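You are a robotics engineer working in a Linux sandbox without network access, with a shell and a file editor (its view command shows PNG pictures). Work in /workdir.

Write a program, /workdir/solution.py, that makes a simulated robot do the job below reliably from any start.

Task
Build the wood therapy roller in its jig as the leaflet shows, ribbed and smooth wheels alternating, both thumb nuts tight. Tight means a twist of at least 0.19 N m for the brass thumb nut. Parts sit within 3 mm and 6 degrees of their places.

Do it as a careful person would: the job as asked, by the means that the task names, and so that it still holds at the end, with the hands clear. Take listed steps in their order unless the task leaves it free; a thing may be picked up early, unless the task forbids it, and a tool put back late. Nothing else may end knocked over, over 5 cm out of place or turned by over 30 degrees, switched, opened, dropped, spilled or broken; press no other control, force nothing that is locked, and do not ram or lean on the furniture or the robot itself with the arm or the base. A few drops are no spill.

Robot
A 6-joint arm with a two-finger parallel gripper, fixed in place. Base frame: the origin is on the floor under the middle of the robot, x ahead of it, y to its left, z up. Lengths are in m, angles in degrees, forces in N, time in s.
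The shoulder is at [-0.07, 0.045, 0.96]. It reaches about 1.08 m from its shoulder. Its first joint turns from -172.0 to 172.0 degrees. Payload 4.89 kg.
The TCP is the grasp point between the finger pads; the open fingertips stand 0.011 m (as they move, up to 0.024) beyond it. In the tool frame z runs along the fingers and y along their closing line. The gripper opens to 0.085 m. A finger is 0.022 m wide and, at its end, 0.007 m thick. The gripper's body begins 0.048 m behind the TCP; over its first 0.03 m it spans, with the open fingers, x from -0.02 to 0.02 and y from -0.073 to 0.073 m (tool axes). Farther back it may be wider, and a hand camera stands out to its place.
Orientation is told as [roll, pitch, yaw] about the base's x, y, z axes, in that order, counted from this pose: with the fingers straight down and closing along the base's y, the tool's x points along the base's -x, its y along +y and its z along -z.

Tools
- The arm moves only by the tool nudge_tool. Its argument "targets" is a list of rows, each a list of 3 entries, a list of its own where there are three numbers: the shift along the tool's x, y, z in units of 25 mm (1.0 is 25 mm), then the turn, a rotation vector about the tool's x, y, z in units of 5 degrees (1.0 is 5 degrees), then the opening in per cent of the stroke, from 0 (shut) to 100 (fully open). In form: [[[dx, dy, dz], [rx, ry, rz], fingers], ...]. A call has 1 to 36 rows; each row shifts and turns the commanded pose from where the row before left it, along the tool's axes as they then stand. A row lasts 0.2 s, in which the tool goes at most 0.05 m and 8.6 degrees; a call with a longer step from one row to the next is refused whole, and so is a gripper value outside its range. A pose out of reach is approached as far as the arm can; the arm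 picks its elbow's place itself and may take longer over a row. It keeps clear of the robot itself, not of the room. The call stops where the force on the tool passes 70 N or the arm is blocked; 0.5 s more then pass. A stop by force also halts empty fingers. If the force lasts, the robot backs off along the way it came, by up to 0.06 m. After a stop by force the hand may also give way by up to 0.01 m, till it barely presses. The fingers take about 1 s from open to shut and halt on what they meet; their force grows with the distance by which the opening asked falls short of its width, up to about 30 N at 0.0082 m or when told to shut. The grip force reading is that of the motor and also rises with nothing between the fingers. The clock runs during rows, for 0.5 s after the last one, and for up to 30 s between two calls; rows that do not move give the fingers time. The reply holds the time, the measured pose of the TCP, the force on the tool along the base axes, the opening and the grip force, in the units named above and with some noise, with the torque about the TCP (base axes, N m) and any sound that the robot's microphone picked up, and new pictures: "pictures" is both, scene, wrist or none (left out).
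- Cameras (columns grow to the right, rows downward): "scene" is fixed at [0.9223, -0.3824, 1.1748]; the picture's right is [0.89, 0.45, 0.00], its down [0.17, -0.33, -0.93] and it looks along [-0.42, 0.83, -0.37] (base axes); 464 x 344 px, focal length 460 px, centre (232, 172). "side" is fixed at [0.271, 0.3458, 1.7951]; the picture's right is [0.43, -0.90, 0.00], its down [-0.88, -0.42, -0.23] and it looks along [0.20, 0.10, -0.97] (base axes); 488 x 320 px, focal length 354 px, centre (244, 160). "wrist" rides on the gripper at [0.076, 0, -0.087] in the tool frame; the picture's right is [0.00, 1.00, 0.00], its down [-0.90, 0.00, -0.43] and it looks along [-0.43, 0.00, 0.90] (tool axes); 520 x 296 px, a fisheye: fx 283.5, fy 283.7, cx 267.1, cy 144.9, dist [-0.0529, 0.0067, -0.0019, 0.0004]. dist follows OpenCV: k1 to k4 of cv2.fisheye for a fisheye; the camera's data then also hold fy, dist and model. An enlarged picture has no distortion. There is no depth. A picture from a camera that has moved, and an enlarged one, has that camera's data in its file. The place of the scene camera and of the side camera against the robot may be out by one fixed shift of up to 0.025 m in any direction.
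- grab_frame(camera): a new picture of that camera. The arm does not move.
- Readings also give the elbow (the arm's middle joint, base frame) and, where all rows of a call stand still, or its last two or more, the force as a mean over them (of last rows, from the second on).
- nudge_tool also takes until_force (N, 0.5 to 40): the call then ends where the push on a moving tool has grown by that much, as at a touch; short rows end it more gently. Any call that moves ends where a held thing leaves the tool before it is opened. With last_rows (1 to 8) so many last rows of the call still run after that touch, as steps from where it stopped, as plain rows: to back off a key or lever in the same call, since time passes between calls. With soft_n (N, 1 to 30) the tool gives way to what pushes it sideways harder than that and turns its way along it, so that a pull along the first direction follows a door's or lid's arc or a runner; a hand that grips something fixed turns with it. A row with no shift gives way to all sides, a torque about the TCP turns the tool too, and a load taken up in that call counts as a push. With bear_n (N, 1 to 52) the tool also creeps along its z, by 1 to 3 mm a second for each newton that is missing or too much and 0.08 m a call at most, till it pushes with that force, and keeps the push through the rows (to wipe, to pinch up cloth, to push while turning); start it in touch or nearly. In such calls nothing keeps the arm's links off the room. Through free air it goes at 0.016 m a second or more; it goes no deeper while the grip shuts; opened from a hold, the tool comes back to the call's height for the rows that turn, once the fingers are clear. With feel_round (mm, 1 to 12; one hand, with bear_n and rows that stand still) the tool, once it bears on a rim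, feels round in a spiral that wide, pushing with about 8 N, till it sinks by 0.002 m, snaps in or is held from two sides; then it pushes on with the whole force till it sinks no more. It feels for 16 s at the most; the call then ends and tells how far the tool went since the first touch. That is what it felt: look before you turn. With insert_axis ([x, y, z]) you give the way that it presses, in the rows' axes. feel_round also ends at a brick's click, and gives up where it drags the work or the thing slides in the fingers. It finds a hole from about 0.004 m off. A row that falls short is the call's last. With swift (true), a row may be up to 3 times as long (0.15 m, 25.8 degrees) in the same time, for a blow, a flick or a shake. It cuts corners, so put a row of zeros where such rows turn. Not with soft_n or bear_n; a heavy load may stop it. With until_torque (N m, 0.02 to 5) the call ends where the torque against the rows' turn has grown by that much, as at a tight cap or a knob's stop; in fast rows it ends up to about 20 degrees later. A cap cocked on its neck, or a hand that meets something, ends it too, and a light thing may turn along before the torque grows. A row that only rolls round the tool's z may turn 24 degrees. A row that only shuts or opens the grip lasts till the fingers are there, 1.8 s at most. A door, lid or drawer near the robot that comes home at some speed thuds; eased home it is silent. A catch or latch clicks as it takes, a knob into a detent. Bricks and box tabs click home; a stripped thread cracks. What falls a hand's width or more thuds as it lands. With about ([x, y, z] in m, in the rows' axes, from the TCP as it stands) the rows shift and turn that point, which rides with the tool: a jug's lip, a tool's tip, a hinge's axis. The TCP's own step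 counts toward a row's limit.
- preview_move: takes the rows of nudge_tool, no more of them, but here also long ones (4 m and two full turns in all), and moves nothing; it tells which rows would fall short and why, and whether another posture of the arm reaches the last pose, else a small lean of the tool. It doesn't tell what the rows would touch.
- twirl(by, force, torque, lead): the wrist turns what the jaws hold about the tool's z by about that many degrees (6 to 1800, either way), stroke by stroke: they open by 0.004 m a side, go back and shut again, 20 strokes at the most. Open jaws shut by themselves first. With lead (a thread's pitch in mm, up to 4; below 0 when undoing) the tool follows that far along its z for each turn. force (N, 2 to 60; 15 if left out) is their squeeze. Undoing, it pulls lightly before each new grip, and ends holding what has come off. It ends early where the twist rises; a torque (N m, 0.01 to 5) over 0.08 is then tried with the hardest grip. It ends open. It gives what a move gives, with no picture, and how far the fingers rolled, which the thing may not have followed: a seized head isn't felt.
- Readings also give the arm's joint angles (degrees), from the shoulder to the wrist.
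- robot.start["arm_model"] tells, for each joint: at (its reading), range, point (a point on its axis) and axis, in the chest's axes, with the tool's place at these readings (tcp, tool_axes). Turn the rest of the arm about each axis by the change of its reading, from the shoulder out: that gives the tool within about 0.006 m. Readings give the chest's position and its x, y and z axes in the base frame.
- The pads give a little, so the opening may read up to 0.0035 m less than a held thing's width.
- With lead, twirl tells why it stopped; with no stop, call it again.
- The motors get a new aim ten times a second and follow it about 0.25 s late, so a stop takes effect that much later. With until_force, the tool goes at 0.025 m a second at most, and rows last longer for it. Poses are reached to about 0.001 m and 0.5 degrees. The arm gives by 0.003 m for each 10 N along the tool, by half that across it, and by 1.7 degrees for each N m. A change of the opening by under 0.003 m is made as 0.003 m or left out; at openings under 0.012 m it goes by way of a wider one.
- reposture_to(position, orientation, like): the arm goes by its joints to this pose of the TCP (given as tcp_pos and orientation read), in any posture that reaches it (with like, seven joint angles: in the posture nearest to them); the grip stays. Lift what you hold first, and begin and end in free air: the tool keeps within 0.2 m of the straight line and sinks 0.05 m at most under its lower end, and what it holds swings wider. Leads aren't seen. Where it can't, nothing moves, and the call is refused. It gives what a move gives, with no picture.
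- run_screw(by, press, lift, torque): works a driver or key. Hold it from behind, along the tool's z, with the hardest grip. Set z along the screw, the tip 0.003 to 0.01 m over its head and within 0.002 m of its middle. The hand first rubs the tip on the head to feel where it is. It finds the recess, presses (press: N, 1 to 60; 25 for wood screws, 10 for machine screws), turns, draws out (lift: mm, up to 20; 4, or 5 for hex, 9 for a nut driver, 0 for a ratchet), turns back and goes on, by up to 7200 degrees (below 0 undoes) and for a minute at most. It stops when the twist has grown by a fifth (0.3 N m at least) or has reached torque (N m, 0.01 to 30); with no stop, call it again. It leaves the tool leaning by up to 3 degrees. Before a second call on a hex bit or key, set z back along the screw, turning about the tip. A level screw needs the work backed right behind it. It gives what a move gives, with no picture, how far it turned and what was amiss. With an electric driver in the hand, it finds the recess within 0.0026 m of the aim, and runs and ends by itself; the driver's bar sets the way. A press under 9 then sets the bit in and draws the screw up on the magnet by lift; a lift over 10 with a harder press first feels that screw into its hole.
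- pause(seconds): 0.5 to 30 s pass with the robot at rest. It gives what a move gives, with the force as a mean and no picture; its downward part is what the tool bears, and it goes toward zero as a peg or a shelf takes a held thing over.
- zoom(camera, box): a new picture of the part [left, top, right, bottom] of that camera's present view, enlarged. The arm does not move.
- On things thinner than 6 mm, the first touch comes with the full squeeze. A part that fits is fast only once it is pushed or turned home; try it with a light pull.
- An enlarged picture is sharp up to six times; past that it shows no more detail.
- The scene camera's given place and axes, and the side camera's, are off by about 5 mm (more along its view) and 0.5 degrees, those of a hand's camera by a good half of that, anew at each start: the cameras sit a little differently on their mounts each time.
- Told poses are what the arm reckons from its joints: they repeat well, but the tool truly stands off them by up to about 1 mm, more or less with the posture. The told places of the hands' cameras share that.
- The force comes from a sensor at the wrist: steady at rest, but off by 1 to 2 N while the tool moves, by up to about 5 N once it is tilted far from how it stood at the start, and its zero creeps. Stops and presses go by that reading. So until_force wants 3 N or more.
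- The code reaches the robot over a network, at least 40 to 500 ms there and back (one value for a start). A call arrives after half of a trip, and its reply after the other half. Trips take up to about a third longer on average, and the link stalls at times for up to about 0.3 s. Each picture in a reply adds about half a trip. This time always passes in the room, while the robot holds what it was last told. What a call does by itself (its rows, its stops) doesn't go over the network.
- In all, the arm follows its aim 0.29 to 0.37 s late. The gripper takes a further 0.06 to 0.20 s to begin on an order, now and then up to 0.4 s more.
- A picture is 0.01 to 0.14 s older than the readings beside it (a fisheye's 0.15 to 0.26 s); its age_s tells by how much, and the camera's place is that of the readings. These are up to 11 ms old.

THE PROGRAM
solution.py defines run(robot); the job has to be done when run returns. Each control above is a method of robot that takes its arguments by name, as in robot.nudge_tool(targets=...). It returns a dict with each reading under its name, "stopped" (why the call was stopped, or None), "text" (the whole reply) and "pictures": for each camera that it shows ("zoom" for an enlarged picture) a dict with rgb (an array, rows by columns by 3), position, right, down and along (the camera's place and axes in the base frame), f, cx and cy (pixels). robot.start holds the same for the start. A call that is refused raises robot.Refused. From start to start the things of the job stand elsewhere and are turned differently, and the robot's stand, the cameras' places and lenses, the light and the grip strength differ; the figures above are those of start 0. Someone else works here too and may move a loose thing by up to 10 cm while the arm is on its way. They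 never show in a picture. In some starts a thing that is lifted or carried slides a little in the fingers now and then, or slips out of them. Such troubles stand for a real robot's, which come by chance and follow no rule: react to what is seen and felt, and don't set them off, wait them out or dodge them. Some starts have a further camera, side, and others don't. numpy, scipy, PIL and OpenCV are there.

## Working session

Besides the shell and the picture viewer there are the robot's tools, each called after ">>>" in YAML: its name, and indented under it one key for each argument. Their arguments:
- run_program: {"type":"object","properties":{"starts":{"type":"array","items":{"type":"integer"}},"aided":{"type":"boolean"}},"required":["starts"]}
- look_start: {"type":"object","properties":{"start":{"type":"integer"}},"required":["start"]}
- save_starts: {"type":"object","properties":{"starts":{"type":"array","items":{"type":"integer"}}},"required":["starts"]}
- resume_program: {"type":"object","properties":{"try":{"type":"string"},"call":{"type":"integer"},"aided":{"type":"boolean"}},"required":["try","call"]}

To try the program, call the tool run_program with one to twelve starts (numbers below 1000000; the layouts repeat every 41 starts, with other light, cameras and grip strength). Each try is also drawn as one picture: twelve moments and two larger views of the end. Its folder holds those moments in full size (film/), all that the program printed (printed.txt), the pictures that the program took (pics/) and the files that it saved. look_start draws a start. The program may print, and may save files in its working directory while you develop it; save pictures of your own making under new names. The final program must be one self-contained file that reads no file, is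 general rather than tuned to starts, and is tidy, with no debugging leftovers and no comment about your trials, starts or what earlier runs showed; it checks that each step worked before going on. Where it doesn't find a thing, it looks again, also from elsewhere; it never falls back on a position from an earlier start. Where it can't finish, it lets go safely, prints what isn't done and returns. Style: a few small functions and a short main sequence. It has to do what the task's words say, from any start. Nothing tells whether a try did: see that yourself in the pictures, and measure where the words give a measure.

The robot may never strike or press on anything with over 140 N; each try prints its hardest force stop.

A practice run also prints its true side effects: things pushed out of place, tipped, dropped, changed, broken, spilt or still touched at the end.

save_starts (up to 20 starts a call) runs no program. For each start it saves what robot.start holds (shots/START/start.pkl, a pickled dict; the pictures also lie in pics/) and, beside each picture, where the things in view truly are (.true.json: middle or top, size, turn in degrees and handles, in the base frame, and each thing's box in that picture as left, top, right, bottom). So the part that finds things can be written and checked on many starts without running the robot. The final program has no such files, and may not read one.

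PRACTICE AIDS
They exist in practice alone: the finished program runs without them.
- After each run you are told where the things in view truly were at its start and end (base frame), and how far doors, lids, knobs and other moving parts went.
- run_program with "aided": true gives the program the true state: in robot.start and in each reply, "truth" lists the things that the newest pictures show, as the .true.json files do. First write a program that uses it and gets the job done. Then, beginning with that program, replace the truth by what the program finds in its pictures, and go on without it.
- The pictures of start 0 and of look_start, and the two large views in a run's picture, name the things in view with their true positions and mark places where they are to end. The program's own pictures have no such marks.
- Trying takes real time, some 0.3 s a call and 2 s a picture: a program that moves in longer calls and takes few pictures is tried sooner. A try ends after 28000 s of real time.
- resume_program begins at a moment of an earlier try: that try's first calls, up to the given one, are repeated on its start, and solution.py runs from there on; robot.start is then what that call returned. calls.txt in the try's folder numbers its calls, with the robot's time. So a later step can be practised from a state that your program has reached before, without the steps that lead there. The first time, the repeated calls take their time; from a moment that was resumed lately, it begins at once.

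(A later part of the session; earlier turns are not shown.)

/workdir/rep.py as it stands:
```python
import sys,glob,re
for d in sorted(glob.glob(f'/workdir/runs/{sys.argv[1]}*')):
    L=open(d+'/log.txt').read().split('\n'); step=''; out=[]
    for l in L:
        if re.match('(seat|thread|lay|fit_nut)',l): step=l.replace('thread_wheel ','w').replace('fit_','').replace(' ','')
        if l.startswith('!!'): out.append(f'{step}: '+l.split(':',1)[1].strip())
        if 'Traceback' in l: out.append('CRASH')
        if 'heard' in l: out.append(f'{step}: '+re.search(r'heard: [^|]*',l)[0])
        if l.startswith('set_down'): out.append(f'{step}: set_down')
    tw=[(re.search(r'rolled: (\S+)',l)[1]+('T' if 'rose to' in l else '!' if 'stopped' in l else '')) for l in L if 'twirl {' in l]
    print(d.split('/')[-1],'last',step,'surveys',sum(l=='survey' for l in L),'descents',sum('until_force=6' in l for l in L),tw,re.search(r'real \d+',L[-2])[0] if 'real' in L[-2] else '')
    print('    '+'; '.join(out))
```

>>> run_program:
  starts: [0,3,5,10,1,2,4,7]
  aided: true

```text
start 0: the program ran to its end; ended at 871 s after 467 calls; force stops 0; side effects: none; picture: runs/012_start0/film.png
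truly, at the start (base frame, m): roller jig middle [0.635, 0.461, 0.751], turned 172.0 degrees; roller frame middle [0.747, 0.26, 0.805], turned 42.0 degrees; side bar middle [0.791, 0.212, 0.751], turned 42.0 degrees; ribbed pale wheel middle [0.37, 0.624, 0.754], turned -45.0 degrees; smooth dark wheel middle [0.265, 0.624, 0.754], turned -45.0 degrees; ribbed pale wheel middle [0.422, 0.781, 0.754], turned -45.0 degrees; smooth dark wheel middle [0.422, 0.677, 0.754], turned -45.0 degrees; ribbed pale wheel middle [0.37, 0.52, 0.754], turned -45.0 degrees; smooth dark wheel middle [0.536, 0.81, 0.75], turned 72.0 degrees; ribbed pale wheel middle [0.317, 0.572, 0.754], turned -45.0 degrees; smooth dark wheel middle [0.37, 0.729, 0.754], turned -45.0 degrees; ribbed pale wheel middle [0.474, 0.624, 0.754], turned -45.0 degrees; smooth dark wheel middle [0.306, 0.685, 0.754], turned 31.0 degrees; ribbed pale wheel middle [0.474, 0.729, 0.754], turned -45.0 degrees; smooth dark wheel middle [0.422, 0.572, 0.754], turned -45.0 degrees; brass thumb nut middle [0.798, 0.143, 0.751], turned -48.0 degrees
truly, at the end (base frame, m): roller jig middle [0.635, 0.461, 0.751], turned 172.0 degrees; roller frame middle [0.636, 0.461, 0.816], turned 172.0 degrees; side bar middle [0.787, 0.21, 0.751], turned 42.0 degrees; ribbed pale wheel middle [0.611, 0.466, 0.799], turned -116.0 degrees; smooth dark wheel middle [0.61, 0.465, 0.779], turned -49.0 degrees; ribbed pale wheel middle [0.611, 0.465, 0.839], turned -58.0 degrees; smooth dark wheel middle [0.611, 0.465, 0.819], turned -116.0 degrees; ribbed pale wheel middle [0.662, 0.458, 0.779], turned -112.0 degrees; smooth dark wheel middle [0.559, 0.472, 0.839], turned -8.0 degrees; ribbed pale wheel middle [0.559, 0.473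, 0.779], turned -118.0 degrees; smooth dark wheel middle [0.661, 0.458, 0.839], turned -44.0 degrees; ribbed pale wheel middle [0.662, 0.458, 0.819], turned -45.0 degrees; smooth dark wheel middle [0.558, 0.472, 0.799], turned -117.0 degrees; ribbed pale wheel middle [0.559, 0.472, 0.819], turned -116.0 degrees; smooth dark wheel middle [0.662, 0.457, 0.799], turned -39.0 degrees; brass thumb nut middle [0.799, 0.143, 0.751], turned -48.0 degrees
Stopped, because the jig has been moved. Not done: the side bar, the first thumb nut, the second thumb nut.

start 3: the program ran to its end; ended at 768 s after 723 calls; force stops 0; side effects: none; picture: runs/012_start3/film.png
truly, at the start (base frame, m): roller jig middle [0.685, 0.466, 0.751], turned 70.0 degrees; roller frame middle [0.878, 0.279, 0.805], turned 53.0 degrees; side bar middle [0.929, 0.24, 0.751], turned 53.0 degrees; ribbed pale wheel middle [0.543, 0.662, 0.754], turned -9.0 degrees; smooth dark wheel middle [0.407, 0.624, 0.754], turned -45.0 degrees; ribbed pale wheel middle [0.57, 0.767, 0.754], turned -51.0 degrees; smooth dark wheel middle [0.7, 0.779, 0.75], turned -112.0 degrees; ribbed pale wheel middle [0.511, 0.52, 0.754], turned -45.0 degrees; smooth dark wheel middle [0.668, 0.677, 0.754], turned -45.0 degrees; ribbed pale wheel middle [0.459, 0.572, 0.754], turned -45.0 degrees; smooth dark wheel middle [0.511, 0.729, 0.754], turned -45.0 degrees; ribbed pale wheel middle [0.616, 0.624, 0.754], turned -45.0 degrees; smooth dark wheel middle [0.459, 0.677, 0.754], turned -45.0 degrees; ribbed pale wheel middle [0.616, 0.729, 0.754], turned -45.0 degrees; smooth dark wheel middle [0.564, 0.572, 0.754], turned -45.0 degrees; brass thumb nut middle [0.949, 0.174, 0.751],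 turned -37.0 degrees
truly, at the end (base frame, m): roller jig middle [0.685, 0.466, 0.751], turned 70.0 degrees; roller frame middle [0.686, 0.467, 0.816], turned 70.0 degrees; side bar middle [0.929, 0.24, 0.751], turned 53.0 degrees; ribbed pale wheel middle [0.712, 0.54, 0.779], turned -1.0 degrees; smooth dark wheel middle [0.695, 0.491, 0.779], turned 32.0 degrees; ribbed pale wheel middle [0.712, 0.54, 0.819], turned -38.0 degrees; smooth dark wheel middle [0.7, 0.779, 0.75], turned -112.0 degrees; ribbed pale wheel middle [0.677, 0.442, 0.779], turned -52.0 degrees; smooth dark wheel middle [0.678, 0.442, 0.839], turned 7.0 degrees; ribbed pale wheel middle [0.695, 0.492, 0.839], turned -27.0 degrees; smooth dark wheel middle [0.694, 0.491, 0.819], turned 34.0 degrees; ribbed pale wheel middle [0.694, 0.491, 0.799], turned 34.0 degrees; smooth dark wheel middle [0.713, 0.54, 0.799], turned 35.0 degrees; ribbed pale wheel middle [0.678, 0.442, 0.819], turned 29.0 degrees; smooth dark wheel middle [0.678, 0.442, 0.799], turned 44.0 degrees; brass thumb nut middle [0.949, 0.174, 0.751], turned -37.0 degrees
Stopped, because the smooth wheel has been moved. Not done: wheel 4 on rod 3, the side bar, the first thumb nut, the second thumb nut.

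start 5: the program ran to its end; ended at 1114 s after 410 calls; force stops 0; side effects: none; picture: runs/012_start5/film.png
truly, at the start (base frame, m): roller jig middle [0.603, 0.465, 0.751], turned -170.0 degrees; roller frame middle [0.809, 0.327, 0.805], turned 44.0 degrees; side bar middle [0.854, 0.28, 0.751], turned 44.0 degrees; ribbed pale wheel middle [0.405, 0.66, 0.754], turned -45.0 degrees; smooth dark wheel middle [0.301, 0.66, 0.754], turned -45.0 degrees; ribbed pale wheel middle [0.457, 0.817, 0.754], turned -45.0 degrees; smooth dark wheel middle [0.457, 0.712, 0.754], turned -45.0 degrees; ribbed pale wheel middle [0.386, 0.552, 0.754], turned -117.0 degrees; smooth dark wheel middle [0.572, 0.722, 0.754], turned -105.0 degrees; ribbed pale wheel middle [0.353, 0.607, 0.754], turned -45.0 degrees; smooth dark wheel middle [0.405, 0.764, 0.754], turned -45.0 degrees; ribbed pale wheel middle [0.51, 0.66, 0.754], turned -45.0 degrees; smooth dark wheel middle [0.353, 0.712, 0.754], turned -45.0 degrees; ribbed pale wheel middle [0.51, 0.764, 0.754], turned -45.0 degrees; smooth dark wheel middle [0.457, 0.607, 0.754], turned -45.0 degrees; brass thumb nut middle [0.864, 0.212, 0.751], turned -46.0 degrees
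truly, at the end (base frame, m): roller jig middle [0.603, 0.465, 0.751], turned -170.0 degrees; roller frame middle [0.603, 0.464, 0.816], turned -170.0 degrees; side bar middle [0.602, 0.464, 0.857], turned 10.0 degrees; ribbed pale wheel middle [0.576, 0.46, 0.799], turned -99.0 degrees; smooth dark wheel middle [0.577, 0.46, 0.779], turned -46.0 degrees; ribbed pale wheel middle [0.577, 0.46, 0.839], turned -119.0 degrees; smooth dark wheel middle [0.577, 0.46, 0.819], turned -98.0 degrees; ribbed pale wheel middle [0.628, 0.469, 0.779], turned -164.0 degrees; smooth dark wheel middle [0.526, 0.451, 0.839], turned -134.0 degrees; ribbed pale wheel middle [0.526, 0.451, 0.779], turned -95.0 degrees; smooth dark wheel middle [0.629, 0.469, 0.839], turned -28.0 degrees; ribbed pale wheel middle [0.629, 0.469, 0.819], turned -25.0 degrees; smooth dark wheel middle [0.525, 0.451, 0.799], turned -139.0 degrees; ribbed pale wheel middle [0.525, 0.451, 0.819], turned -99.0 degrees; smooth dark wheel middle [0.628, 0.469, 0.799], turned -12.0 degrees; brass thumb nut middle [0.526, 0.451, 0.871], turned -137.0 degrees

start 10: the program ran to its end; ended at 854 s after 552 calls; force stops 0; side effects: none; picture: runs/012_start10/film.png
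truly, at the start (base frame, m): roller jig middle [0.737, 0.468, 0.751], turned -124.0 degrees; roller frame middle [0.894, 0.318, 0.805], turned 15.0 degrees; side bar middle [0.911, 0.255, 0.751], turned 15.0 degrees; ribbed pale wheel middle [0.51, 0.626, 0.754], turned -46.0 degrees; smooth dark wheel middle [0.385, 0.634, 0.754], turned 43.0 degrees; ribbed pale wheel middle [0.564, 0.783, 0.754], turned -46.0 degrees; smooth dark wheel middle [0.563, 0.678, 0.754], turned -46.0 degrees; ribbed pale wheel middle [0.51, 0.522, 0.754], turned -46.0 degrees; smooth dark wheel middle [0.667, 0.77, 0.75], turned 126.0 degrees; ribbed pale wheel middle [0.458, 0.574, 0.754], turned -46.0 degrees; smooth dark wheel middle [0.511, 0.731, 0.754], turned -46.0 degrees; ribbed pale wheel middle [0.633, 0.62, 0.754], turned 22.0 degrees; smooth dark wheel middle [0.469, 0.68, 0.754], turned -31.0 degrees; ribbed pale wheel middle [0.616, 0.73, 0.754], turned -46.0 degrees; smooth dark wheel middle [0.562, 0.574, 0.754], turned -46.0 degrees; brass thumb nut middle [0.888, 0.19, 0.751], turned -75.0 degrees
truly, at the end (base frame, m): roller jig middle [0.737, 0.468, 0.751], turned -124.0 degrees; roller frame middle [0.736, 0.468, 0.816], turned -125.0 degrees; side bar middle [0.91, 0.258, 0.751], turned 15.0 degrees; ribbed pale wheel middle [0.721, 0.446, 0.799], turned -66.0 degrees; smooth dark wheel middle [0.721, 0.446, 0.779], turned 56.0 degrees; ribbed pale wheel middle [0.721, 0.446, 0.839], turned -72.0 degrees; smooth dark wheel middle [0.721, 0.446, 0.819], turned -47.0 degrees; ribbed pale wheel middle [0.751, 0.489, 0.779], turned -69.0 degrees; smooth dark wheel middle [0.691, 0.403, 0.839], turned 128.0 degrees; ribbed pale wheel middle [0.692, 0.403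, 0.779], turned -61.0 degrees; smooth dark wheel middle [0.751, 0.489, 0.839], turned -72.0 degrees; ribbed pale wheel middle [0.751, 0.489, 0.819], turned -62.0 degrees; smooth dark wheel middle [0.692, 0.403, 0.799], turned -35.0 degrees; ribbed pale wheel middle [0.692, 0.404, 0.819], turned -48.0 degrees; smooth dark wheel middle [0.75, 0.489, 0.799], turned 26.0 degrees; brass thumb nut middle [0.888, 0.19, 0.751], turned -75.0 degrees
Stopped, because the jig has been moved. Not done: the side bar, the first thumb nut, the second thumb nut.

start 1: the program ran to its end; ended at 764 s after 493 calls; force stops 0; side effects: none; picture: runs/012_start1/film.png
truly, at the start (base frame, m): roller jig middle [0.709, 0.357, 0.751], turned -48.0 degrees; roller frame middle [0.885, 0.199, 0.805], turned 37.0 degrees; side bar middle [0.924, 0.147, 0.751], turned 37.0 degrees; ribbed pale wheel middle [0.511, 0.554, 0.754], turned -45.0 degrees; smooth dark wheel middle [0.407, 0.554, 0.754], turned -45.0 degrees; ribbed pale wheel middle [0.564, 0.711, 0.754], turned -45.0 degrees; smooth dark wheel middle [0.658, 0.607, 0.754], turned 149.0 degrees; ribbed pale wheel middle [0.511, 0.449, 0.754], turned -45.0 degrees; smooth dark wheel middle [0.687, 0.726, 0.75], turned 102.0 degrees; ribbed pale wheel middle [0.459, 0.501, 0.754], turned -45.0 degrees; smooth dark wheel middle [0.533, 0.625, 0.754], turned 53.0 degrees; ribbed pale wheel middle [0.616, 0.554, 0.754], turned -45.0 degrees; smooth dark wheel middle [0.448, 0.605, 0.754], turned -157.0 degrees; ribbed pale wheel middle [0.616, 0.658, 0.754], turned -45.0 degrees; smooth dark wheel middle [0.575, 0.496, 0.754], turned 93.0 degrees; brass thumb nut middle [0.926, 0.079, 0.751],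 turned -53.0 degrees
truly, at the end (base frame, m): roller jig middle [0.709, 0.357, 0.751], turned -48.0 degrees; roller frame middle [0.71, 0.358, 0.816], turned 132.0 degrees; side bar middle [0.903, 0.213, 0.751], turned 39.0 degrees; ribbed pale wheel middle [0.692, 0.377, 0.799], turned -148.0 degrees; smooth dark wheel middle [0.692, 0.377, 0.779], turned -85.0 degrees; ribbed pale wheel middle [0.692, 0.378, 0.839], turned -98.0 degrees; smooth dark wheel middle [0.727, 0.338, 0.839], turned 59.0 degrees; ribbed pale wheel middle [0.727, 0.338, 0.779], turned 173.0 degrees; smooth dark wheel middle [0.659, 0.417, 0.839], turned -1.0 degrees; ribbed pale wheel middle [0.658, 0.417, 0.779], turned -149.0 degrees; smooth dark wheel middle [0.693, 0.377, 0.819], turned -48.0 degrees; ribbed pale wheel middle [0.727, 0.339, 0.819], turned -56.0 degrees; smooth dark wheel middle [0.658, 0.416, 0.799], turned 171.0 degrees; ribbed pale wheel middle [0.658, 0.416, 0.819], turned -157.0 degrees; smooth dark wheel middle [0.727, 0.338, 0.799], turned 82.0 degrees; brass thumb nut middle [0.926, 0.079, 0.751], turned -53.0 degrees
Stopped, because the jig has been moved. Not done: the side bar, the first thumb nut, the second thumb nut.

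start 2: the program ran to its end; ended at 772 s after 429 calls; force stops 0; side effects: none; picture: runs/012_start2/film.png
truly, at the start (base frame, m): roller jig middle [0.636, 0.417, 0.751], turned -53.0 degrees; roller frame middle [0.803, 0.234, 0.805], turned 43.0 degrees; side bar middle [0.847, 0.186, 0.751], turned 43.0 degrees; ribbed pale wheel middle [0.394, 0.584, 0.754], turned -43.0 degrees; smooth dark wheel middle [0.278, 0.584, 0.754], turned 166.0 degrees; ribbed pale wheel middle [0.442, 0.742, 0.754], turned -43.0 degrees; smooth dark wheel middle [0.525, 0.609, 0.754], turned 36.0 degrees; ribbed pale wheel middle [0.398, 0.479, 0.754], turned -43.0 degrees; smooth dark wheel middle [0.502, 0.701, 0.754], turned -99.0 degrees; ribbed pale wheel middle [0.34, 0.513, 0.754], turned 136.0 degrees; smooth dark wheel middle [0.391, 0.688, 0.754], turned -43.0 degrees; ribbed pale wheel middle [0.573, 0.764, 0.75], turned -29.0 degrees; smooth dark wheel middle [0.34, 0.634, 0.754], turned -43.0 degrees; ribbed pale wheel middle [0.633, 0.615, 0.75], turned -147.0 degrees; smooth dark wheel middle [0.448, 0.533, 0.754], turned -43.0 degrees; brass thumb nut middle [0.855, 0.118, 0.751], turned -47.0 degrees
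truly, at the end (base frame, m): roller jig middle [0.636, 0.417, 0.751], turned -53.0 degrees; roller frame middle [0.637, 0.417, 0.816], turned 127.0 degrees; side bar middle [0.849, 0.186, 0.751], turned 43.0 degrees; ribbed pale wheel middle [0.621, 0.437, 0.799], turned 20.0 degrees; smooth dark wheel middle [0.622, 0.438, 0.779], turned -106.0 degrees; ribbed pale wheel middle [0.653, 0.396, 0.819], turned -98.0 degrees; smooth dark wheel middle [0.653, 0.396, 0.839], turned 6.0 degrees; ribbed pale wheel middle [0.589, 0.48, 0.779], turned -2.0 degrees; smooth dark wheel middle [0.59, 0.479, 0.839], turned -18.0 degrees; ribbed pale wheel middle [0.653, 0.396, 0.779], turned 31.0 degrees; smooth dark wheel middle [0.621, 0.438, 0.819], turned -52.0 degrees; ribbed pale wheel middle [0.622, 0.438, 0.839], turned 42.0 degrees; smooth dark wheel middle [0.59, 0.48, 0.799], turned 92.0 degrees; ribbed pale wheel middle [0.59, 0.479, 0.819], turned -25.0 degrees; smooth dark wheel middle [0.653, 0.397, 0.799], turned -69.0 degrees; brass thumb nut middle [0.856, 0.118, 0.751], turned -47.0 degrees
Stopped, because the jig has been moved. Not done: the side bar, the first thumb nut, the second thumb nut.

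start 4: the program ran to its end; ended at 1114 s after 478 calls; force stops 0; side effects: none; picture: runs/012_start4/film.png
truly, at the start (base frame, m): roller jig middle [0.59, 0.382, 0.751], turned 22.0 degrees; roller frame middle [0.782, 0.225, 0.805], turned 38.0 degrees; side bar middle [0.822, 0.174, 0.751], turned 38.0 degrees; ribbed pale wheel middle [0.37, 0.554, 0.754], turned -45.0 degrees; smooth dark wheel middle [0.265, 0.554, 0.754], turned -45.0 degrees; ribbed pale wheel middle [0.422, 0.711, 0.754], turned -45.0 degrees; smooth dark wheel middle [0.422, 0.606, 0.754], turned -45.0 degrees; ribbed pale wheel middle [0.37, 0.449, 0.754], turned -45.0 degrees; smooth dark wheel middle [0.473, 0.644, 0.754], turned -96.0 degrees; ribbed pale wheel middle [0.317, 0.501, 0.754], turned -45.0 degrees; smooth dark wheel middle [0.37, 0.658, 0.754], turned -45.0 degrees; ribbed pale wheel middle [0.474, 0.554, 0.754], turned -45.0 degrees; smooth dark wheel middle [0.327, 0.598, 0.754], turned 143.0 degrees; ribbed pale wheel middle [0.55, 0.724, 0.75], turned 144.0 degrees; smooth dark wheel middle [0.422, 0.501, 0.754], turned -45.0 degrees; brass thumb nut middle [0.825, 0.105, 0.751], turned -52.0 degrees
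truly, at the end (base frame, m): roller jig middle [0.59, 0.382, 0.751], turned 22.0 degrees; roller frame middle [0.589, 0.381, 0.816], turned -158.0 degrees; side bar middle [0.59, 0.381, 0.857], turned 22.0 degrees; ribbed pale wheel middle [0.565, 0.37, 0.799], turned -15.0 degrees; smooth dark wheel middle [0.565, 0.37, 0.779], turned -33.0 degrees; ribbed pale wheel middle [0.614, 0.39, 0.819], turned -26.0 degrees; smooth dark wheel middle [0.566, 0.371, 0.819], turned -86.0 degrees; ribbed pale wheel middle [0.613, 0.39, 0.779], turned -94.0 degrees; smooth dark wheel middle [0.517, 0.352, 0.839], turned -131.0 degrees; ribbed pale wheel middle [0.517, 0.352, 0.779], turned -87.0 degrees; smooth dark wheel middle [0.614, 0.39, 0.839], turned -158.0 degrees; ribbed pale wheel middle [0.565, 0.37, 0.839], turned -87.0 degrees; smooth dark wheel middle [0.517, 0.352, 0.799], turned 97.0 degrees; ribbed pale wheel middle [0.517, 0.352, 0.819], turned 100.0 degrees; smooth dark wheel middle [0.613, 0.39, 0.799], turned 2.0 degrees; brass thumb nut middle [0.662, 0.41, 0.872], turned -59.0 degrees
Stopped, because no thumb nut is to be seen. Not done: the second thumb nut.

start 7: the program ran to its end; ended at 751 s after 468 calls; force stops 0; side effects: none; picture: runs/012_start7/film.png
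truly, at the start (base frame, m): roller jig middle [0.703, 0.354, 0.751], turned -124.0 degrees; roller frame middle [0.851, 0.216, 0.805], turned 50.0 degrees; side bar middle [0.901, 0.174, 0.751], turned 50.0 degrees; ribbed pale wheel middle [0.454, 0.561, 0.754], turned 134.0 degrees; smooth dark wheel middle [0.336, 0.554, 0.754], turned -45.0 degrees; ribbed pale wheel middle [0.493, 0.711, 0.754], turned -45.0 degrees; smooth dark wheel middle [0.543, 0.656, 0.754], turned 87.0 degrees; ribbed pale wheel middle [0.441, 0.449, 0.754], turned -45.0 degrees; smooth dark wheel middle [0.665, 0.574, 0.75], turned 21.0 degrees; ribbed pale wheel middle [0.388, 0.501, 0.754], turned -45.0 degrees; smooth dark wheel middle [0.441, 0.658, 0.754], turned -45.0 degrees; ribbed pale wheel middle [0.568, 0.582, 0.754], turned -54.0 degrees; smooth dark wheel middle [0.388, 0.606, 0.754], turned -45.0 degrees; ribbed pale wheel middle [0.594, 0.715, 0.75], turned -66.0 degrees; smooth dark wheel middle [0.493, 0.501, 0.754], turned -45.0 degrees; brass thumb nut middle [0.918, 0.108, 0.751], turned -40.0 degrees
truly, at the end (base frame, m): roller jig middle [0.703, 0.354, 0.751], turned -124.0 degrees; roller frame middle [0.703, 0.353, 0.816], turned 56.0 degrees; side bar middle [0.901, 0.174, 0.751], turned 50.0 degrees; ribbed pale wheel middle [0.717, 0.374, 0.799], turned 129.0 degrees; smooth dark wheel middle [0.717, 0.375, 0.779], turned 11.0 degrees; ribbed pale wheel middle [0.746, 0.417, 0.819], turned 16.0 degrees; smooth dark wheel middle [0.689, 0.332, 0.839], turned 92.0 degrees; ribbed pale wheel middle [0.688, 0.332, 0.779], turned -67.0 degrees; smooth dark wheel middle [0.746, 0.418, 0.839], turned 93.0 degrees; ribbed pale wheel middle [0.746, 0.418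, 0.779], turned -59.0 degrees; smooth dark wheel middle [0.718, 0.374, 0.819], turned 31.0 degrees; ribbed pale wheel middle [0.688, 0.331, 0.819], turned 3.0 degrees; smooth dark wheel middle [0.746, 0.418, 0.799], turned 20.0 degrees; ribbed pale wheel middle [0.717, 0.375, 0.839], turned -63.0 degrees; smooth dark wheel middle [0.688, 0.331, 0.799], turned 33.0 degrees; brass thumb nut middle [0.918, 0.108, 0.751], turned -40.0 degrees
Stopped, because the jig has been moved. Not done: the side bar, the first thumb nut, the second thumb nut.
```

```bash
cd /workdir; python rep.py 012; grep -h "jig_in_place" runs/012_start0/log.txt | awk '{print $10}' | tr '\n' ' '; echo; grep -A60 "^lay_bar" runs/012_start0/log.txt | head -34 | cut -c1-200
```

```text
012_start0 last lay_bar surveys 2 descents 14 [] real 744
    seat_frame: it slipped out of the fingers; w33: set_down; lay_bar: the jig has been moved; lay_bar: set_down; lay_bar: the jig has been moved; lay_bar: set_down; lay_bar: the jig has been moved; lay_bar: set_down; lay_bar: the jig has been moved; lay_bar: set_down; lay_bar: the jig has been moved; lay_bar: set_down; lay_bar: the jig has been moved; lay_bar: set_down; lay_bar: the jig has been moved; lay_bar: set_down
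012_start1 last lay_bar surveys 3 descents 13 [] real 665
    w33: set_down; lay_bar: the jig has been moved; lay_bar: set_down; lay_bar: the jig has been moved; lay_bar: set_down; lay_bar: the jig has been moved; lay_bar: set_down; lay_bar: the side bar has been moved; lay_bar: the jig has been moved; lay_bar: set_down; lay_bar: heard: thud; lay_bar: it slipped out of the fingers; lay_bar: the jig has been moved; lay_bar: set_down
012_start10 last lay_bar surveys 3 descents 15 [] real 761
    w32: set_down; w33: set_down; lay_bar: the jig has been moved; lay_bar: set_down; lay_bar: the jig has been moved; lay_bar: set_down; lay_bar: the jig has been moved; lay_bar: set_down; lay_bar: the jig has been moved; lay_bar: set_down; lay_bar: the jig has been moved; lay_bar: set_down; lay_bar: the jig has been moved; lay_bar: set_down; lay_bar: the jig has been moved; lay_bar: set_down
012_start2 last lay_bar surveys 1 descents 13 [] real 662
    lay_bar: the jig has been moved; lay_bar: set_down; lay_bar: the jig has been moved; lay_bar: set_down; lay_bar: the jig has been moved; lay_bar: set_down; lay_bar: the jig has been moved; lay_bar: set_down; lay_bar: the jig has been moved; lay_bar: set_down; lay_bar: the jig has been moved; lay_bar: set_down; lay_bar: the jig has been moved; lay_bar: set_down
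012_start3 last w33 surveys 15 descents 13 [] real 635
    seat_frame: it slipped out of the fingers; w03: the ribbed wheel has been moved; w33: the smooth wheel has been moved; w33: the smooth wheel has been moved; w33: the smooth wheel has been moved; w33: the smooth wheel has been moved; w33: the smooth wheel has been moved; w33: the smooth wheel has been moved; w33: the smooth wheel has been moved
012_start4 last nut3 surveys 7 descents 20 ['1050.0', '900.0', '273.0T', '330.0!'] real 1663
    w21: the ribbed wheel has been moved; lay_bar: the jig has been moved; lay_bar: set_down; lay_bar: the jig has been moved; lay_bar: set_down; nut3: the thumb nut has come off its stud; nut3: no thumb nut is to be seen
012_start5 last nut3 surveys 1 descents 25 ['1030.0', '900.0', '270.0T', '1030.0', '900.0', '720.0', '365.0T'] real 2343
    
012_start7 last lay_bar surveys 1 descents 16 [] real 647
    lay_bar: the jig has been moved; lay_bar: set_down; lay_bar: the jig has been moved; lay_bar: set_down; lay_bar: the jig has been moved; lay_bar: set_down; lay_bar: the jig has been moved; lay_bar: set_down; lay_bar: the jig has been moved; lay_bar: set_down; lay_bar: the jig has been moved; lay_bar: set_down; lay_bar: the jig has been moved; lay_bar: set_down
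q1.00 q0.44 q0.49 q0.46 q0.51 q0.49 q0.46 q0.50 q0.48 q0.47 q0.47 q0.44 q0.43 q0.42 q0.19 q0.57 q0.19 q0.57 q0.19 q0.56 q0.05 q0.58 q0.20 q0.56 q0.07 q0.57 q0.18 
lay_bar
   candidates [(793, 211), (832, 246)]
    #319 t571 rows11 g100  -> [763.6 184.2 960.4] [-0.2, 0.0, 42.2] w85.3 F[-0.2, 0.4, 0.2] 
  fit match bar_shape [320] [791.6 211.7 744.3 y41.9 t0.0] q0.95 step [-1.   1.2  2. ] true side bar d=[ 0.6 -0.3] dz=0.3 yaw42 tilt0
    #321 t574 rows8 g56  -> [790.9 211.4 820. ] [0.3, -0.1, 41.6] w48.0 F[-0.5, 0.1, 0.6] 
  fit match bar_shape [322] [791.7 211.8 744.6 y41.9 t0.0] q1.00 step [0.2 0.  0.3] true side bar d=[ 0.7 -0.2] dz=0.6 yaw42 tilt0
  fit grasp bar_shape [320, 322] [791.7 211.7 744.6 y41.9 t0.0] q0.98 step [0.1 0.  0.3] true side bar d=[ 0.7 -0.3] dz=0.6 yaw42 tilt0
    #323 t577 rows6 g56 until_force=5 -> [792.7 212.3 785. ] [-0.2, 0.1, 42.1] w48.0 F[-0.1, 0.2, -0.1] 
    #324 t579 rows4 g56 until_force=5 -> [791.1 211.4 769.9] [-0.2, 0.1, 42.1] w48.0 F[-0.1, 0.4, 0.5] 
    #325 t581 rows1 g0  -> [791.2 211.5 770.1] [0.2, 0.0, 41.7] w34.0 F[0.4, 0.1, 1.0] 
  fit measure_held bar_shape [326] [791.9 211.7 744.7 y41.7 t0.0] q0.90 step [ 0.1 -0.3 -0.1] true side bar d=[ 0.9 -0.3] dz=0.7 yaw42 tilt0
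    #327 t583 rows5 g0  -> [791.3 211.3 799.7] [0.2, -0.1, 41.7] w34.0 F[-0.2, 0.4, -0.7] 
    #328 t585 rows6 g0  -> [790.9 211.4 919.8] [0.2, -0.1, 41.7] w34.0 F[-0.1, 0.1, -0.5] 
    #329 t588 rows11 g0  -> [643.9 521.4 926.9] [0.0, 0.1, -7.6] w34.0 F[0.1, 0.6, -0.6] 
  fit jig_in_place jig_shape [330] [635.5 458.8 740.0 y172.5 t0.0] q0.19 step [-0.   2.6 -0. ] true roller jig d=[ 0.5 -2.2] dz=-0.0 yaw172 tilt0
!! FAILED in lay_bar : the jig has been moved
recover
set_down
    #331 t593 rows15 g0  -> [790.5 210.8 799.6] [0.1, 0.1, 41.4] w34.0 F[0.1, 0.6, 0.0] 
    #332 t595 rows6 g0 until_force=5 -> [790.2 210.5 770.1] [0.1, -0.3, 41.9] w34.0 F[-0.5, -0.1, 1.7] stopped in row 6: the force on the tool changed by as much as was asked; the commanded pose now l
    #333 t597 rows1 g55  -> [790.1 210.6 770.1] [0.1, -0.3, 41.9] w47.2 F[0.2, 0.2, 0.8] 
    #334 t599 rows7 g55  -> [790.3 210.  919.5] [0.1, -0.3, 41.9] w47.2 F[-0.3, 0.2, 0.0] 
    #335 t602 rows10 g100  -> [623.1 451.7 960.1] [0.0, 0.0, 39.0] w85.3 F[0.1, 0.5, 0.1] 
  fit jig_in_place jig_shape [336] [635.8 461.4 740.1 y172.2 t0.0] q0.57 step [ 0.  -0.1  0.1] true roller jig d=[0.8 0.4] dz=0.1 yaw172 tilt0
    #337 t607 rows17 g100  -> [638.  457.5 979.9] [0.0, -0.1, -68.3] w85.3 F[-0.1, -0.1, 0.0] 
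    #339 t612 rows19 g100  -> [637.9 464.8 979.7] [0.0, -0.1, 52.3] w85.3 F[0.3, -0.3, 0.0] 
  fit measure_frame tips_shape [338, 340] [636.2 461.3 756.0 y172.0 t0.2] q0.80 step [-0.4 -0.1  1. ] true roller frame d=[0.2 0.3] dz=1.0 yaw172 tilt0
lay_bar
    #341 t616 rows10 g100  -> [764.5 184.1 959.3] [0.0, 0.1, 42.2] w85.3 F[-0.2, 0.4, 0.8] 
  fit match bar_shape [342] [791.0 210.9 744.2 y41.9 t0.0] q0.95 step [-1.9  1.   2. ] true side bar d=[ 1.  -0.1] dz=0.2 yaw42 tilt0
    #343 t619 rows8 g56  -> [790.5 211.  819.6] [-0.1, 0.1, 42.2] w48.0 F[0.2, 0.2, 0.4] 
  fit match bar_shape [344] [791.0 211.0 744.6 y41.9 t0.0] q1.00 step [-0.   0.1  0.3] true side bar d=[ 1. -0.] dz=0.6 yaw42 tilt0
  fit grasp bar_shape [342, 344] [791.0 210.9 744.5 y41.9 t0.0] q0.98 step [-0.   0.1  0.3] true side bar d=[ 1.  -0.1] dz=0.5 yaw42 tilt0
    #345 t622 rows6 g56 until_force=5 -> [790.9 211.1 785.5] [0.0, 0.1, 41.7] w48.0 F[-0.7, 0.0, 0.1] 
```

```bash
cd /workdir; sed -n '/^fit_nut 3/,$p' runs/012_start4/log.txt | cut -c1-210 | head -50; grep -A22 "^thread_wheel 3 3" runs/012_start3/log.txt | head -24 | cut -c1-200
```

```text
fit_nut 3
    #401 t945 rows15 g100  -> [507.7 386.8 919.9] [0.0, 0.0, 107.2] w85.3 F[-0.8, -0.3, 0.2] 
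    #403 t952 rows21 g100  -> [547.2 334.4 920.7] [-0.2, 0.0, -32.2] w85.3 F[-0.7, 0.0, -0.4] 
  fit fit_nut stud_shape [402, 404] [516.3 353.5 755.8 y-158.1 t0.0] q1.00 step [ 1.4 -1.1  0.1] true ribbed pale wheel d=[-0.7 -0.5] dz=-13.2 yaw-87 tilt0
    #406 t956 rows13 g100  -> [910.6 158.7 920.2] [0.0, -0.2, 10.6] w85.3 F[-1.2, -0.6, 0.0] 
  fit match nut_shape [407] [888.0 155.2 744.7 y0.0 t0.0] q0.85 step [-0.4 -0.2  1.7] true roller jig d=[ 298.  -226.8] dz=4.7 yaw22 tilt0
    #408 t960 rows11 g46  -> [888.1 155.  821.6] [-0.2, 0.1, -19.6] w40.0 F[-1.0, -0.5, 0.0] 
  fit match nut_shape [409] [888.1 155.0 744.5 y0.0 t0.0] q0.72 step [ 0.1 -0.2 -0.2] true roller jig d=[ 298.1 -227. ] dz=4.5 yaw22 tilt0
  fit grasp nut_shape [407, 409] [888.0 155.2 744.9 y0.0 t0.0] q0.81 step [-0.1 -0.   0.2] true roller jig d=[ 298.  -226.8] dz=4.9 yaw22 tilt0
    #410 t964 rows6 g46 until_force=5 -> [887.9 154.9 786.1] [0.0, -0.1, -19.2] w40.0 F[-0.5, -0.5, 0.0] 
    #411 t966 rows4 g46 until_force=5 -> [887.8 156.2 770.5] [0.0, -0.1, -19.2] w40.0 F[-0.7, -0.6, 0.1] 
    #412 t968 rows1 g0  -> [887.8 156.2 770.8] [0.0, -0.1, -19.2] w24.8 F[-0.8, -0.5, 0.3] 
  fit measure_held nut_shape [413] [888.6 156.2 744.3 y-19.4 t0.7] q0.89 step [ 0.5  0.4 -0.3] true roller jig d=[ 298.6 -225.8] dz=4.3 yaw22 tilt0
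    #414 t970 rows5 g0  -> [887.9 156.2 800.8] [0.0, -0.1, -19.2] w24.8 F[-1.3, -0.7, -0.7] 
    #415 t972 rows5 g0  -> [888.3 155.6 919.9] [0.0, -0.1, -19.2] w24.8 F[-1.0, -0.8, -1.0] 
    #416 t976 rows13 g0  -> [516.1 354.5 929.1] [-0.1, -0.2, 21.9] w24.8 F[-0.7, -0.9, -0.5] 
  fit jig_in_place jig_shape [417] [588.9 382.1 740.2 y22.1 t0.0] q0.46 step [-1.   0.   0.2] true roller jig d=[-1.1  0.1] dz=0.2 yaw22 tilt0
    #418 t978 rows2 g0  -> [515.9 352.3 918.4] [0.5, 0.2, 21.9] w24.8 F[-1.1, -0.5, -0.3] 
  fit measure_held nut_shape [419] [516.4 353.2 891.9 y21.7 t0.7] q0.97 step [ 0.1 -0.  -0.2] true smooth dark wheel d=[-0.6  0.2] dz=62.9 yaw-132 tilt0
  fit measure_held nut_shape [419] [517.9 353.9 889.9 y21.7 t0.7] q1.00 step [ 1.7  0.  -2.2] true smooth dark wheel d=[0.9 0.9] dz=60.9 yaw-132 tilt0
  fit measure_held nut_shape [419] [517.9 353.9 889.8 y21.7 t0.7] q1.00 step [1.7 0.1 2.8] true smooth dark wheel d=[0.9 0.9] dz=60.8 yaw-132 tilt0
    #420 t981 rows2 g0 until_force=5 -> [514.  352.3 909.1] [-0.1, -0.2, 22.4] w24.8 F[-0.8, -0.5, 0.0] 
    #421 t982 rows4 g0 until_force=6 -> [513.8 352.3 902.6] [-0.1, -0.2, 22.4] w24.8 F[-0.9, 0.1, 1.1] stopped in row 4: the force on the tool changed by as much as was asked; the commanded pose now lies on the
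    #422 twirl {'by': 1800, 'force': 15, 'torque': 0.3, 'lead': 1.0} clock: 1016.0 | tcp_pos: [0.5137, 0.3527, 0.9063] | orientation: [0.0, 0.5, 52.5] | force: [-0.7, -0.7, -0.1] | mean force: [-0.88, -0.64, 0.
  fit run_down nut_shape [423] [516.5 353.6 869.0 y-158.1 t0.0] q0.16 step [-0.2 -0.1  4.6] true smooth dark wheel d=[-0.5  1.6] dz=40.0 yaw-131 tilt0
  fit run_down nut_shape [423] [516.5 353.6 872.3 y-158.1 t0.0] q0.19 step [-0.2  0.   4. ] true smooth dark wheel d=[-0.5  1.6] dz=43.3 yaw-131 tilt0
  fit run_down nut_shape [423] [516.4 353.5 872.8 y-158.1 t0.0] q0.19 step [-0.   0.1  0.5] true smooth dark wheel d=[-0.6  1.5] dz=43.8 yaw-131 tilt0
!! FAILED in fit_nut : the thumb nut has come off its stud
recover
    #424 t1018 rows1 g15  -> [513.7 352.7 906.3] [0.0, 0.5, 52.5] w13.0 F[-0.9, -0.7, 0.0] 
    #425 t1020 rows2 g15  -> [513.6 353.  920. ] [0.0, 0.5, 52.5] w13.0 F[-0.8, -0.3, -0.4] 
    #426 t1022 rows5 g100  -> [577.5 373.4 960.3] [0.0, 0.0, 35.8] w85.3 F[-1.2, -0.5, -0.1] 
  fit jig_in_place jig_shape [427] [589.5 382.4 740.1 y21.9 t0.0] q0.37 step [-0.2  0.   0.1] true roller jig d=[-0.5  0.4] dz=0.1 yaw22 tilt0
    #428 t1026 rows12 g100  -> [592.9 379.5 979.8] [-0.2, 0.0, -38.0] w85.3 F[-1.5, -0.5, -0.2] 
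    #430 t1032 rows19 g100  -> [591.2 387.1 980.1] [-0.1, -0.1, 82.1] w85.3 F[-0.9, -0.9, -0.1] 
  fit measure_frame tips_shape [429, 431] [589.5 381.9 755.8 y-158.1 t0.4] q0.80 step [0.4 0.4 0.8] true roller frame d=[0.5 0.9] dz=0.8 yaw-158 tilt0
fit_nut 3
    #432 t1035 rows6 g100  -> [505.9 385.1 919.4] [0.0, -0.1, 107.4] w85.3 F[-0.5, -0.4, -0.2] 
    #434 t1041 rows21 g100  -> [546.6 333.3 919.4] [0.1, -0.1, -32.2] w85.3 F[-1.6, -0.3, -0.8] 
  fit fit_nut stud_shape [433, 435] [517.0 351.8 755.4 y-158.1 t0.0] q0.98 step [ 0.2  0.3 -0.4] true ribbed pale wheel d=[-0.  -0.2] dz=-13.6 yaw-87 tilt0
survey
    #436 t1044 rows11 g100  -> [ 729.5  117.8 1080.5] [0.0, -0.1, 9.7] w85.3 F[-1.2, -0.4, -0.3] 
    #438 t1048 rows7 g100  -> [ 560.3  202.3 1079.8] [-0.2, 0.2, 22.2] w85.3 F[-1.1, -0.9, -0.3] 
    #440 t1051 rows9 g100  -> [ 596.   449.9 1080.1] [0.0, 0.2, 39.9] w85.3 F[-1.0, -1.1, -0.2] 
    #442 t1055 rows8 g100  -> [ 393.2  424.7 1079.8] [0.1, -0.1, 52.1] w85.3 F[-0.8, -0.4, -0.2] 
   candidates []
survey
    #444 t1058 rows4 g100  -> [ 329.7  467.5 1080.3] [0.0, 0.0, 59.7] w85.3 F[-0.8, -0.7, 0.0] 
    #446 t1061 rows8 g100  -> [ 528.9  521.5 1080. ] [0.1, -0.4, 48.3] w85.3 F[-1.4, -0.7, -0.1] 
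    #448 t1065 rows9 g100  -> [ 527.1  270.  1081.8] [-0.1, 0.3, 30.1] w85.3 F[-0.8, -0.3, 0.0] 
thread_wheel 3 3
   candidates [(696, 774)]
    #342 t440 rows8 g100  -> [626.9 689.4 920. ] [0.0, 0.1, 50.3] w85.2 F[0.6, 0.6, 0.9] 
  fit match smooth_shape [343] [700.7 780.0 738.7 y0.0 t0.0] q0.88 step [ 0.2  0.4 -4.3] true smooth dark wheel d=[0.7 1. ] dz=-1.3 yaw-112 tilt0
   ribbing 0.006
survey
    #349 t444 rows12 g100  -> [ 393.   424.2 1079.5] [0.0, 0.0, 52.3] w85.2 F[0.1, 1.5, 0.2] 
    #351 t446 rows8 g100  -> [ 596.6  450.2 1079.7] [0.0, 0.1, 39.7] w85.2 F[-0.4, 0.3, 0.1] 
    #353 t449 rows9 g100  -> [ 561.4  201.8 1079.4] [-0.1, -0.3, 22.5] w85.2 F[-0.4, 0.9, 0.2] 
    #355 t451 rows7 g100  -> [ 729.7  116.8 1080. ] [0.2, 0.3, 9.9] w85.2 F[0.3, 1.1, 1.2] 
    #358 t457 rows23 g67  -> [701.4 777.9 813.6] [0.0, -24.0, 60.1] w57.2 F[0.5, 0.3, -0.6] 
  fit match smooth_shape [359] [695.7 773.6 742.0 y-0.0 t0.0] q0.31 step [-0.9 -0.   3.4] true smooth dark wheel d=[-4.3 -5.4] dz=2.0 yaw-112 tilt0
!! FAILED in thread_wheel : the smooth wheel has been moved
recover
    #360 t458 rows1 g83  -> [701.5 777.8 813.7] [0.0, -24.1, 60.6] w70.4 F[0.0, 0.4, -0.8] 
    #362 t460 rows5 g83  -> [678.7 736.9 919.8] [0.0, -24.1, 60.6] w70.4 F[0.5, 0.6, -0.6] 
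    #363 t463 rows10 g100  -> [670.7 456.5 960.6] [0.0, 0.0, 36.5] w85.2 F[0.0, 0.6, 0.2] 
  fit jig_in_place jig_shape [364] [684.3 466.0 740.2 y70.3 t0.0] q0.61 step [-0.1  0.4  0.2] true roller jig d=[-0.7 -0. ] dz=0.2 yaw70 tilt0
    #365 t465 rows6 g100  -> [689.4 467.4 980.2] [-0.1, 0.0, 10.3] w85.2 F[0.0, 0.7, 0.7] 
    #367 t470 rows19 g100  -> [682.2 469.1 980.1] [0.1, -0.1, 130.3] w85.2 F[0.6, 0.6, 0.2] 
  fit measure_frame tips_shape [366, 368] [685.5 467.0 755.1 y70.5 t0.3] q0.84 step [ 1.3 -0.3  0.1] true roller frame d=[-0.5 -0. ] dz=0.1 yaw70 tilt0
thread_wheel 3 3
    #370 t473 rows13 g100  -> [631.8 642.8 919.8] [-0.2, 0.1, 48.4] w85.2 F[0.1, 0.6, 0.2] 
  fit match smooth_shape [371] [627.0 634.8 741.8 y0.0 t0.0] q0.00 step [0. 0. 0.] true ribbed pale wheel d=[-85.   94.8] dz=-27.2 yaw-1 tilt0
```

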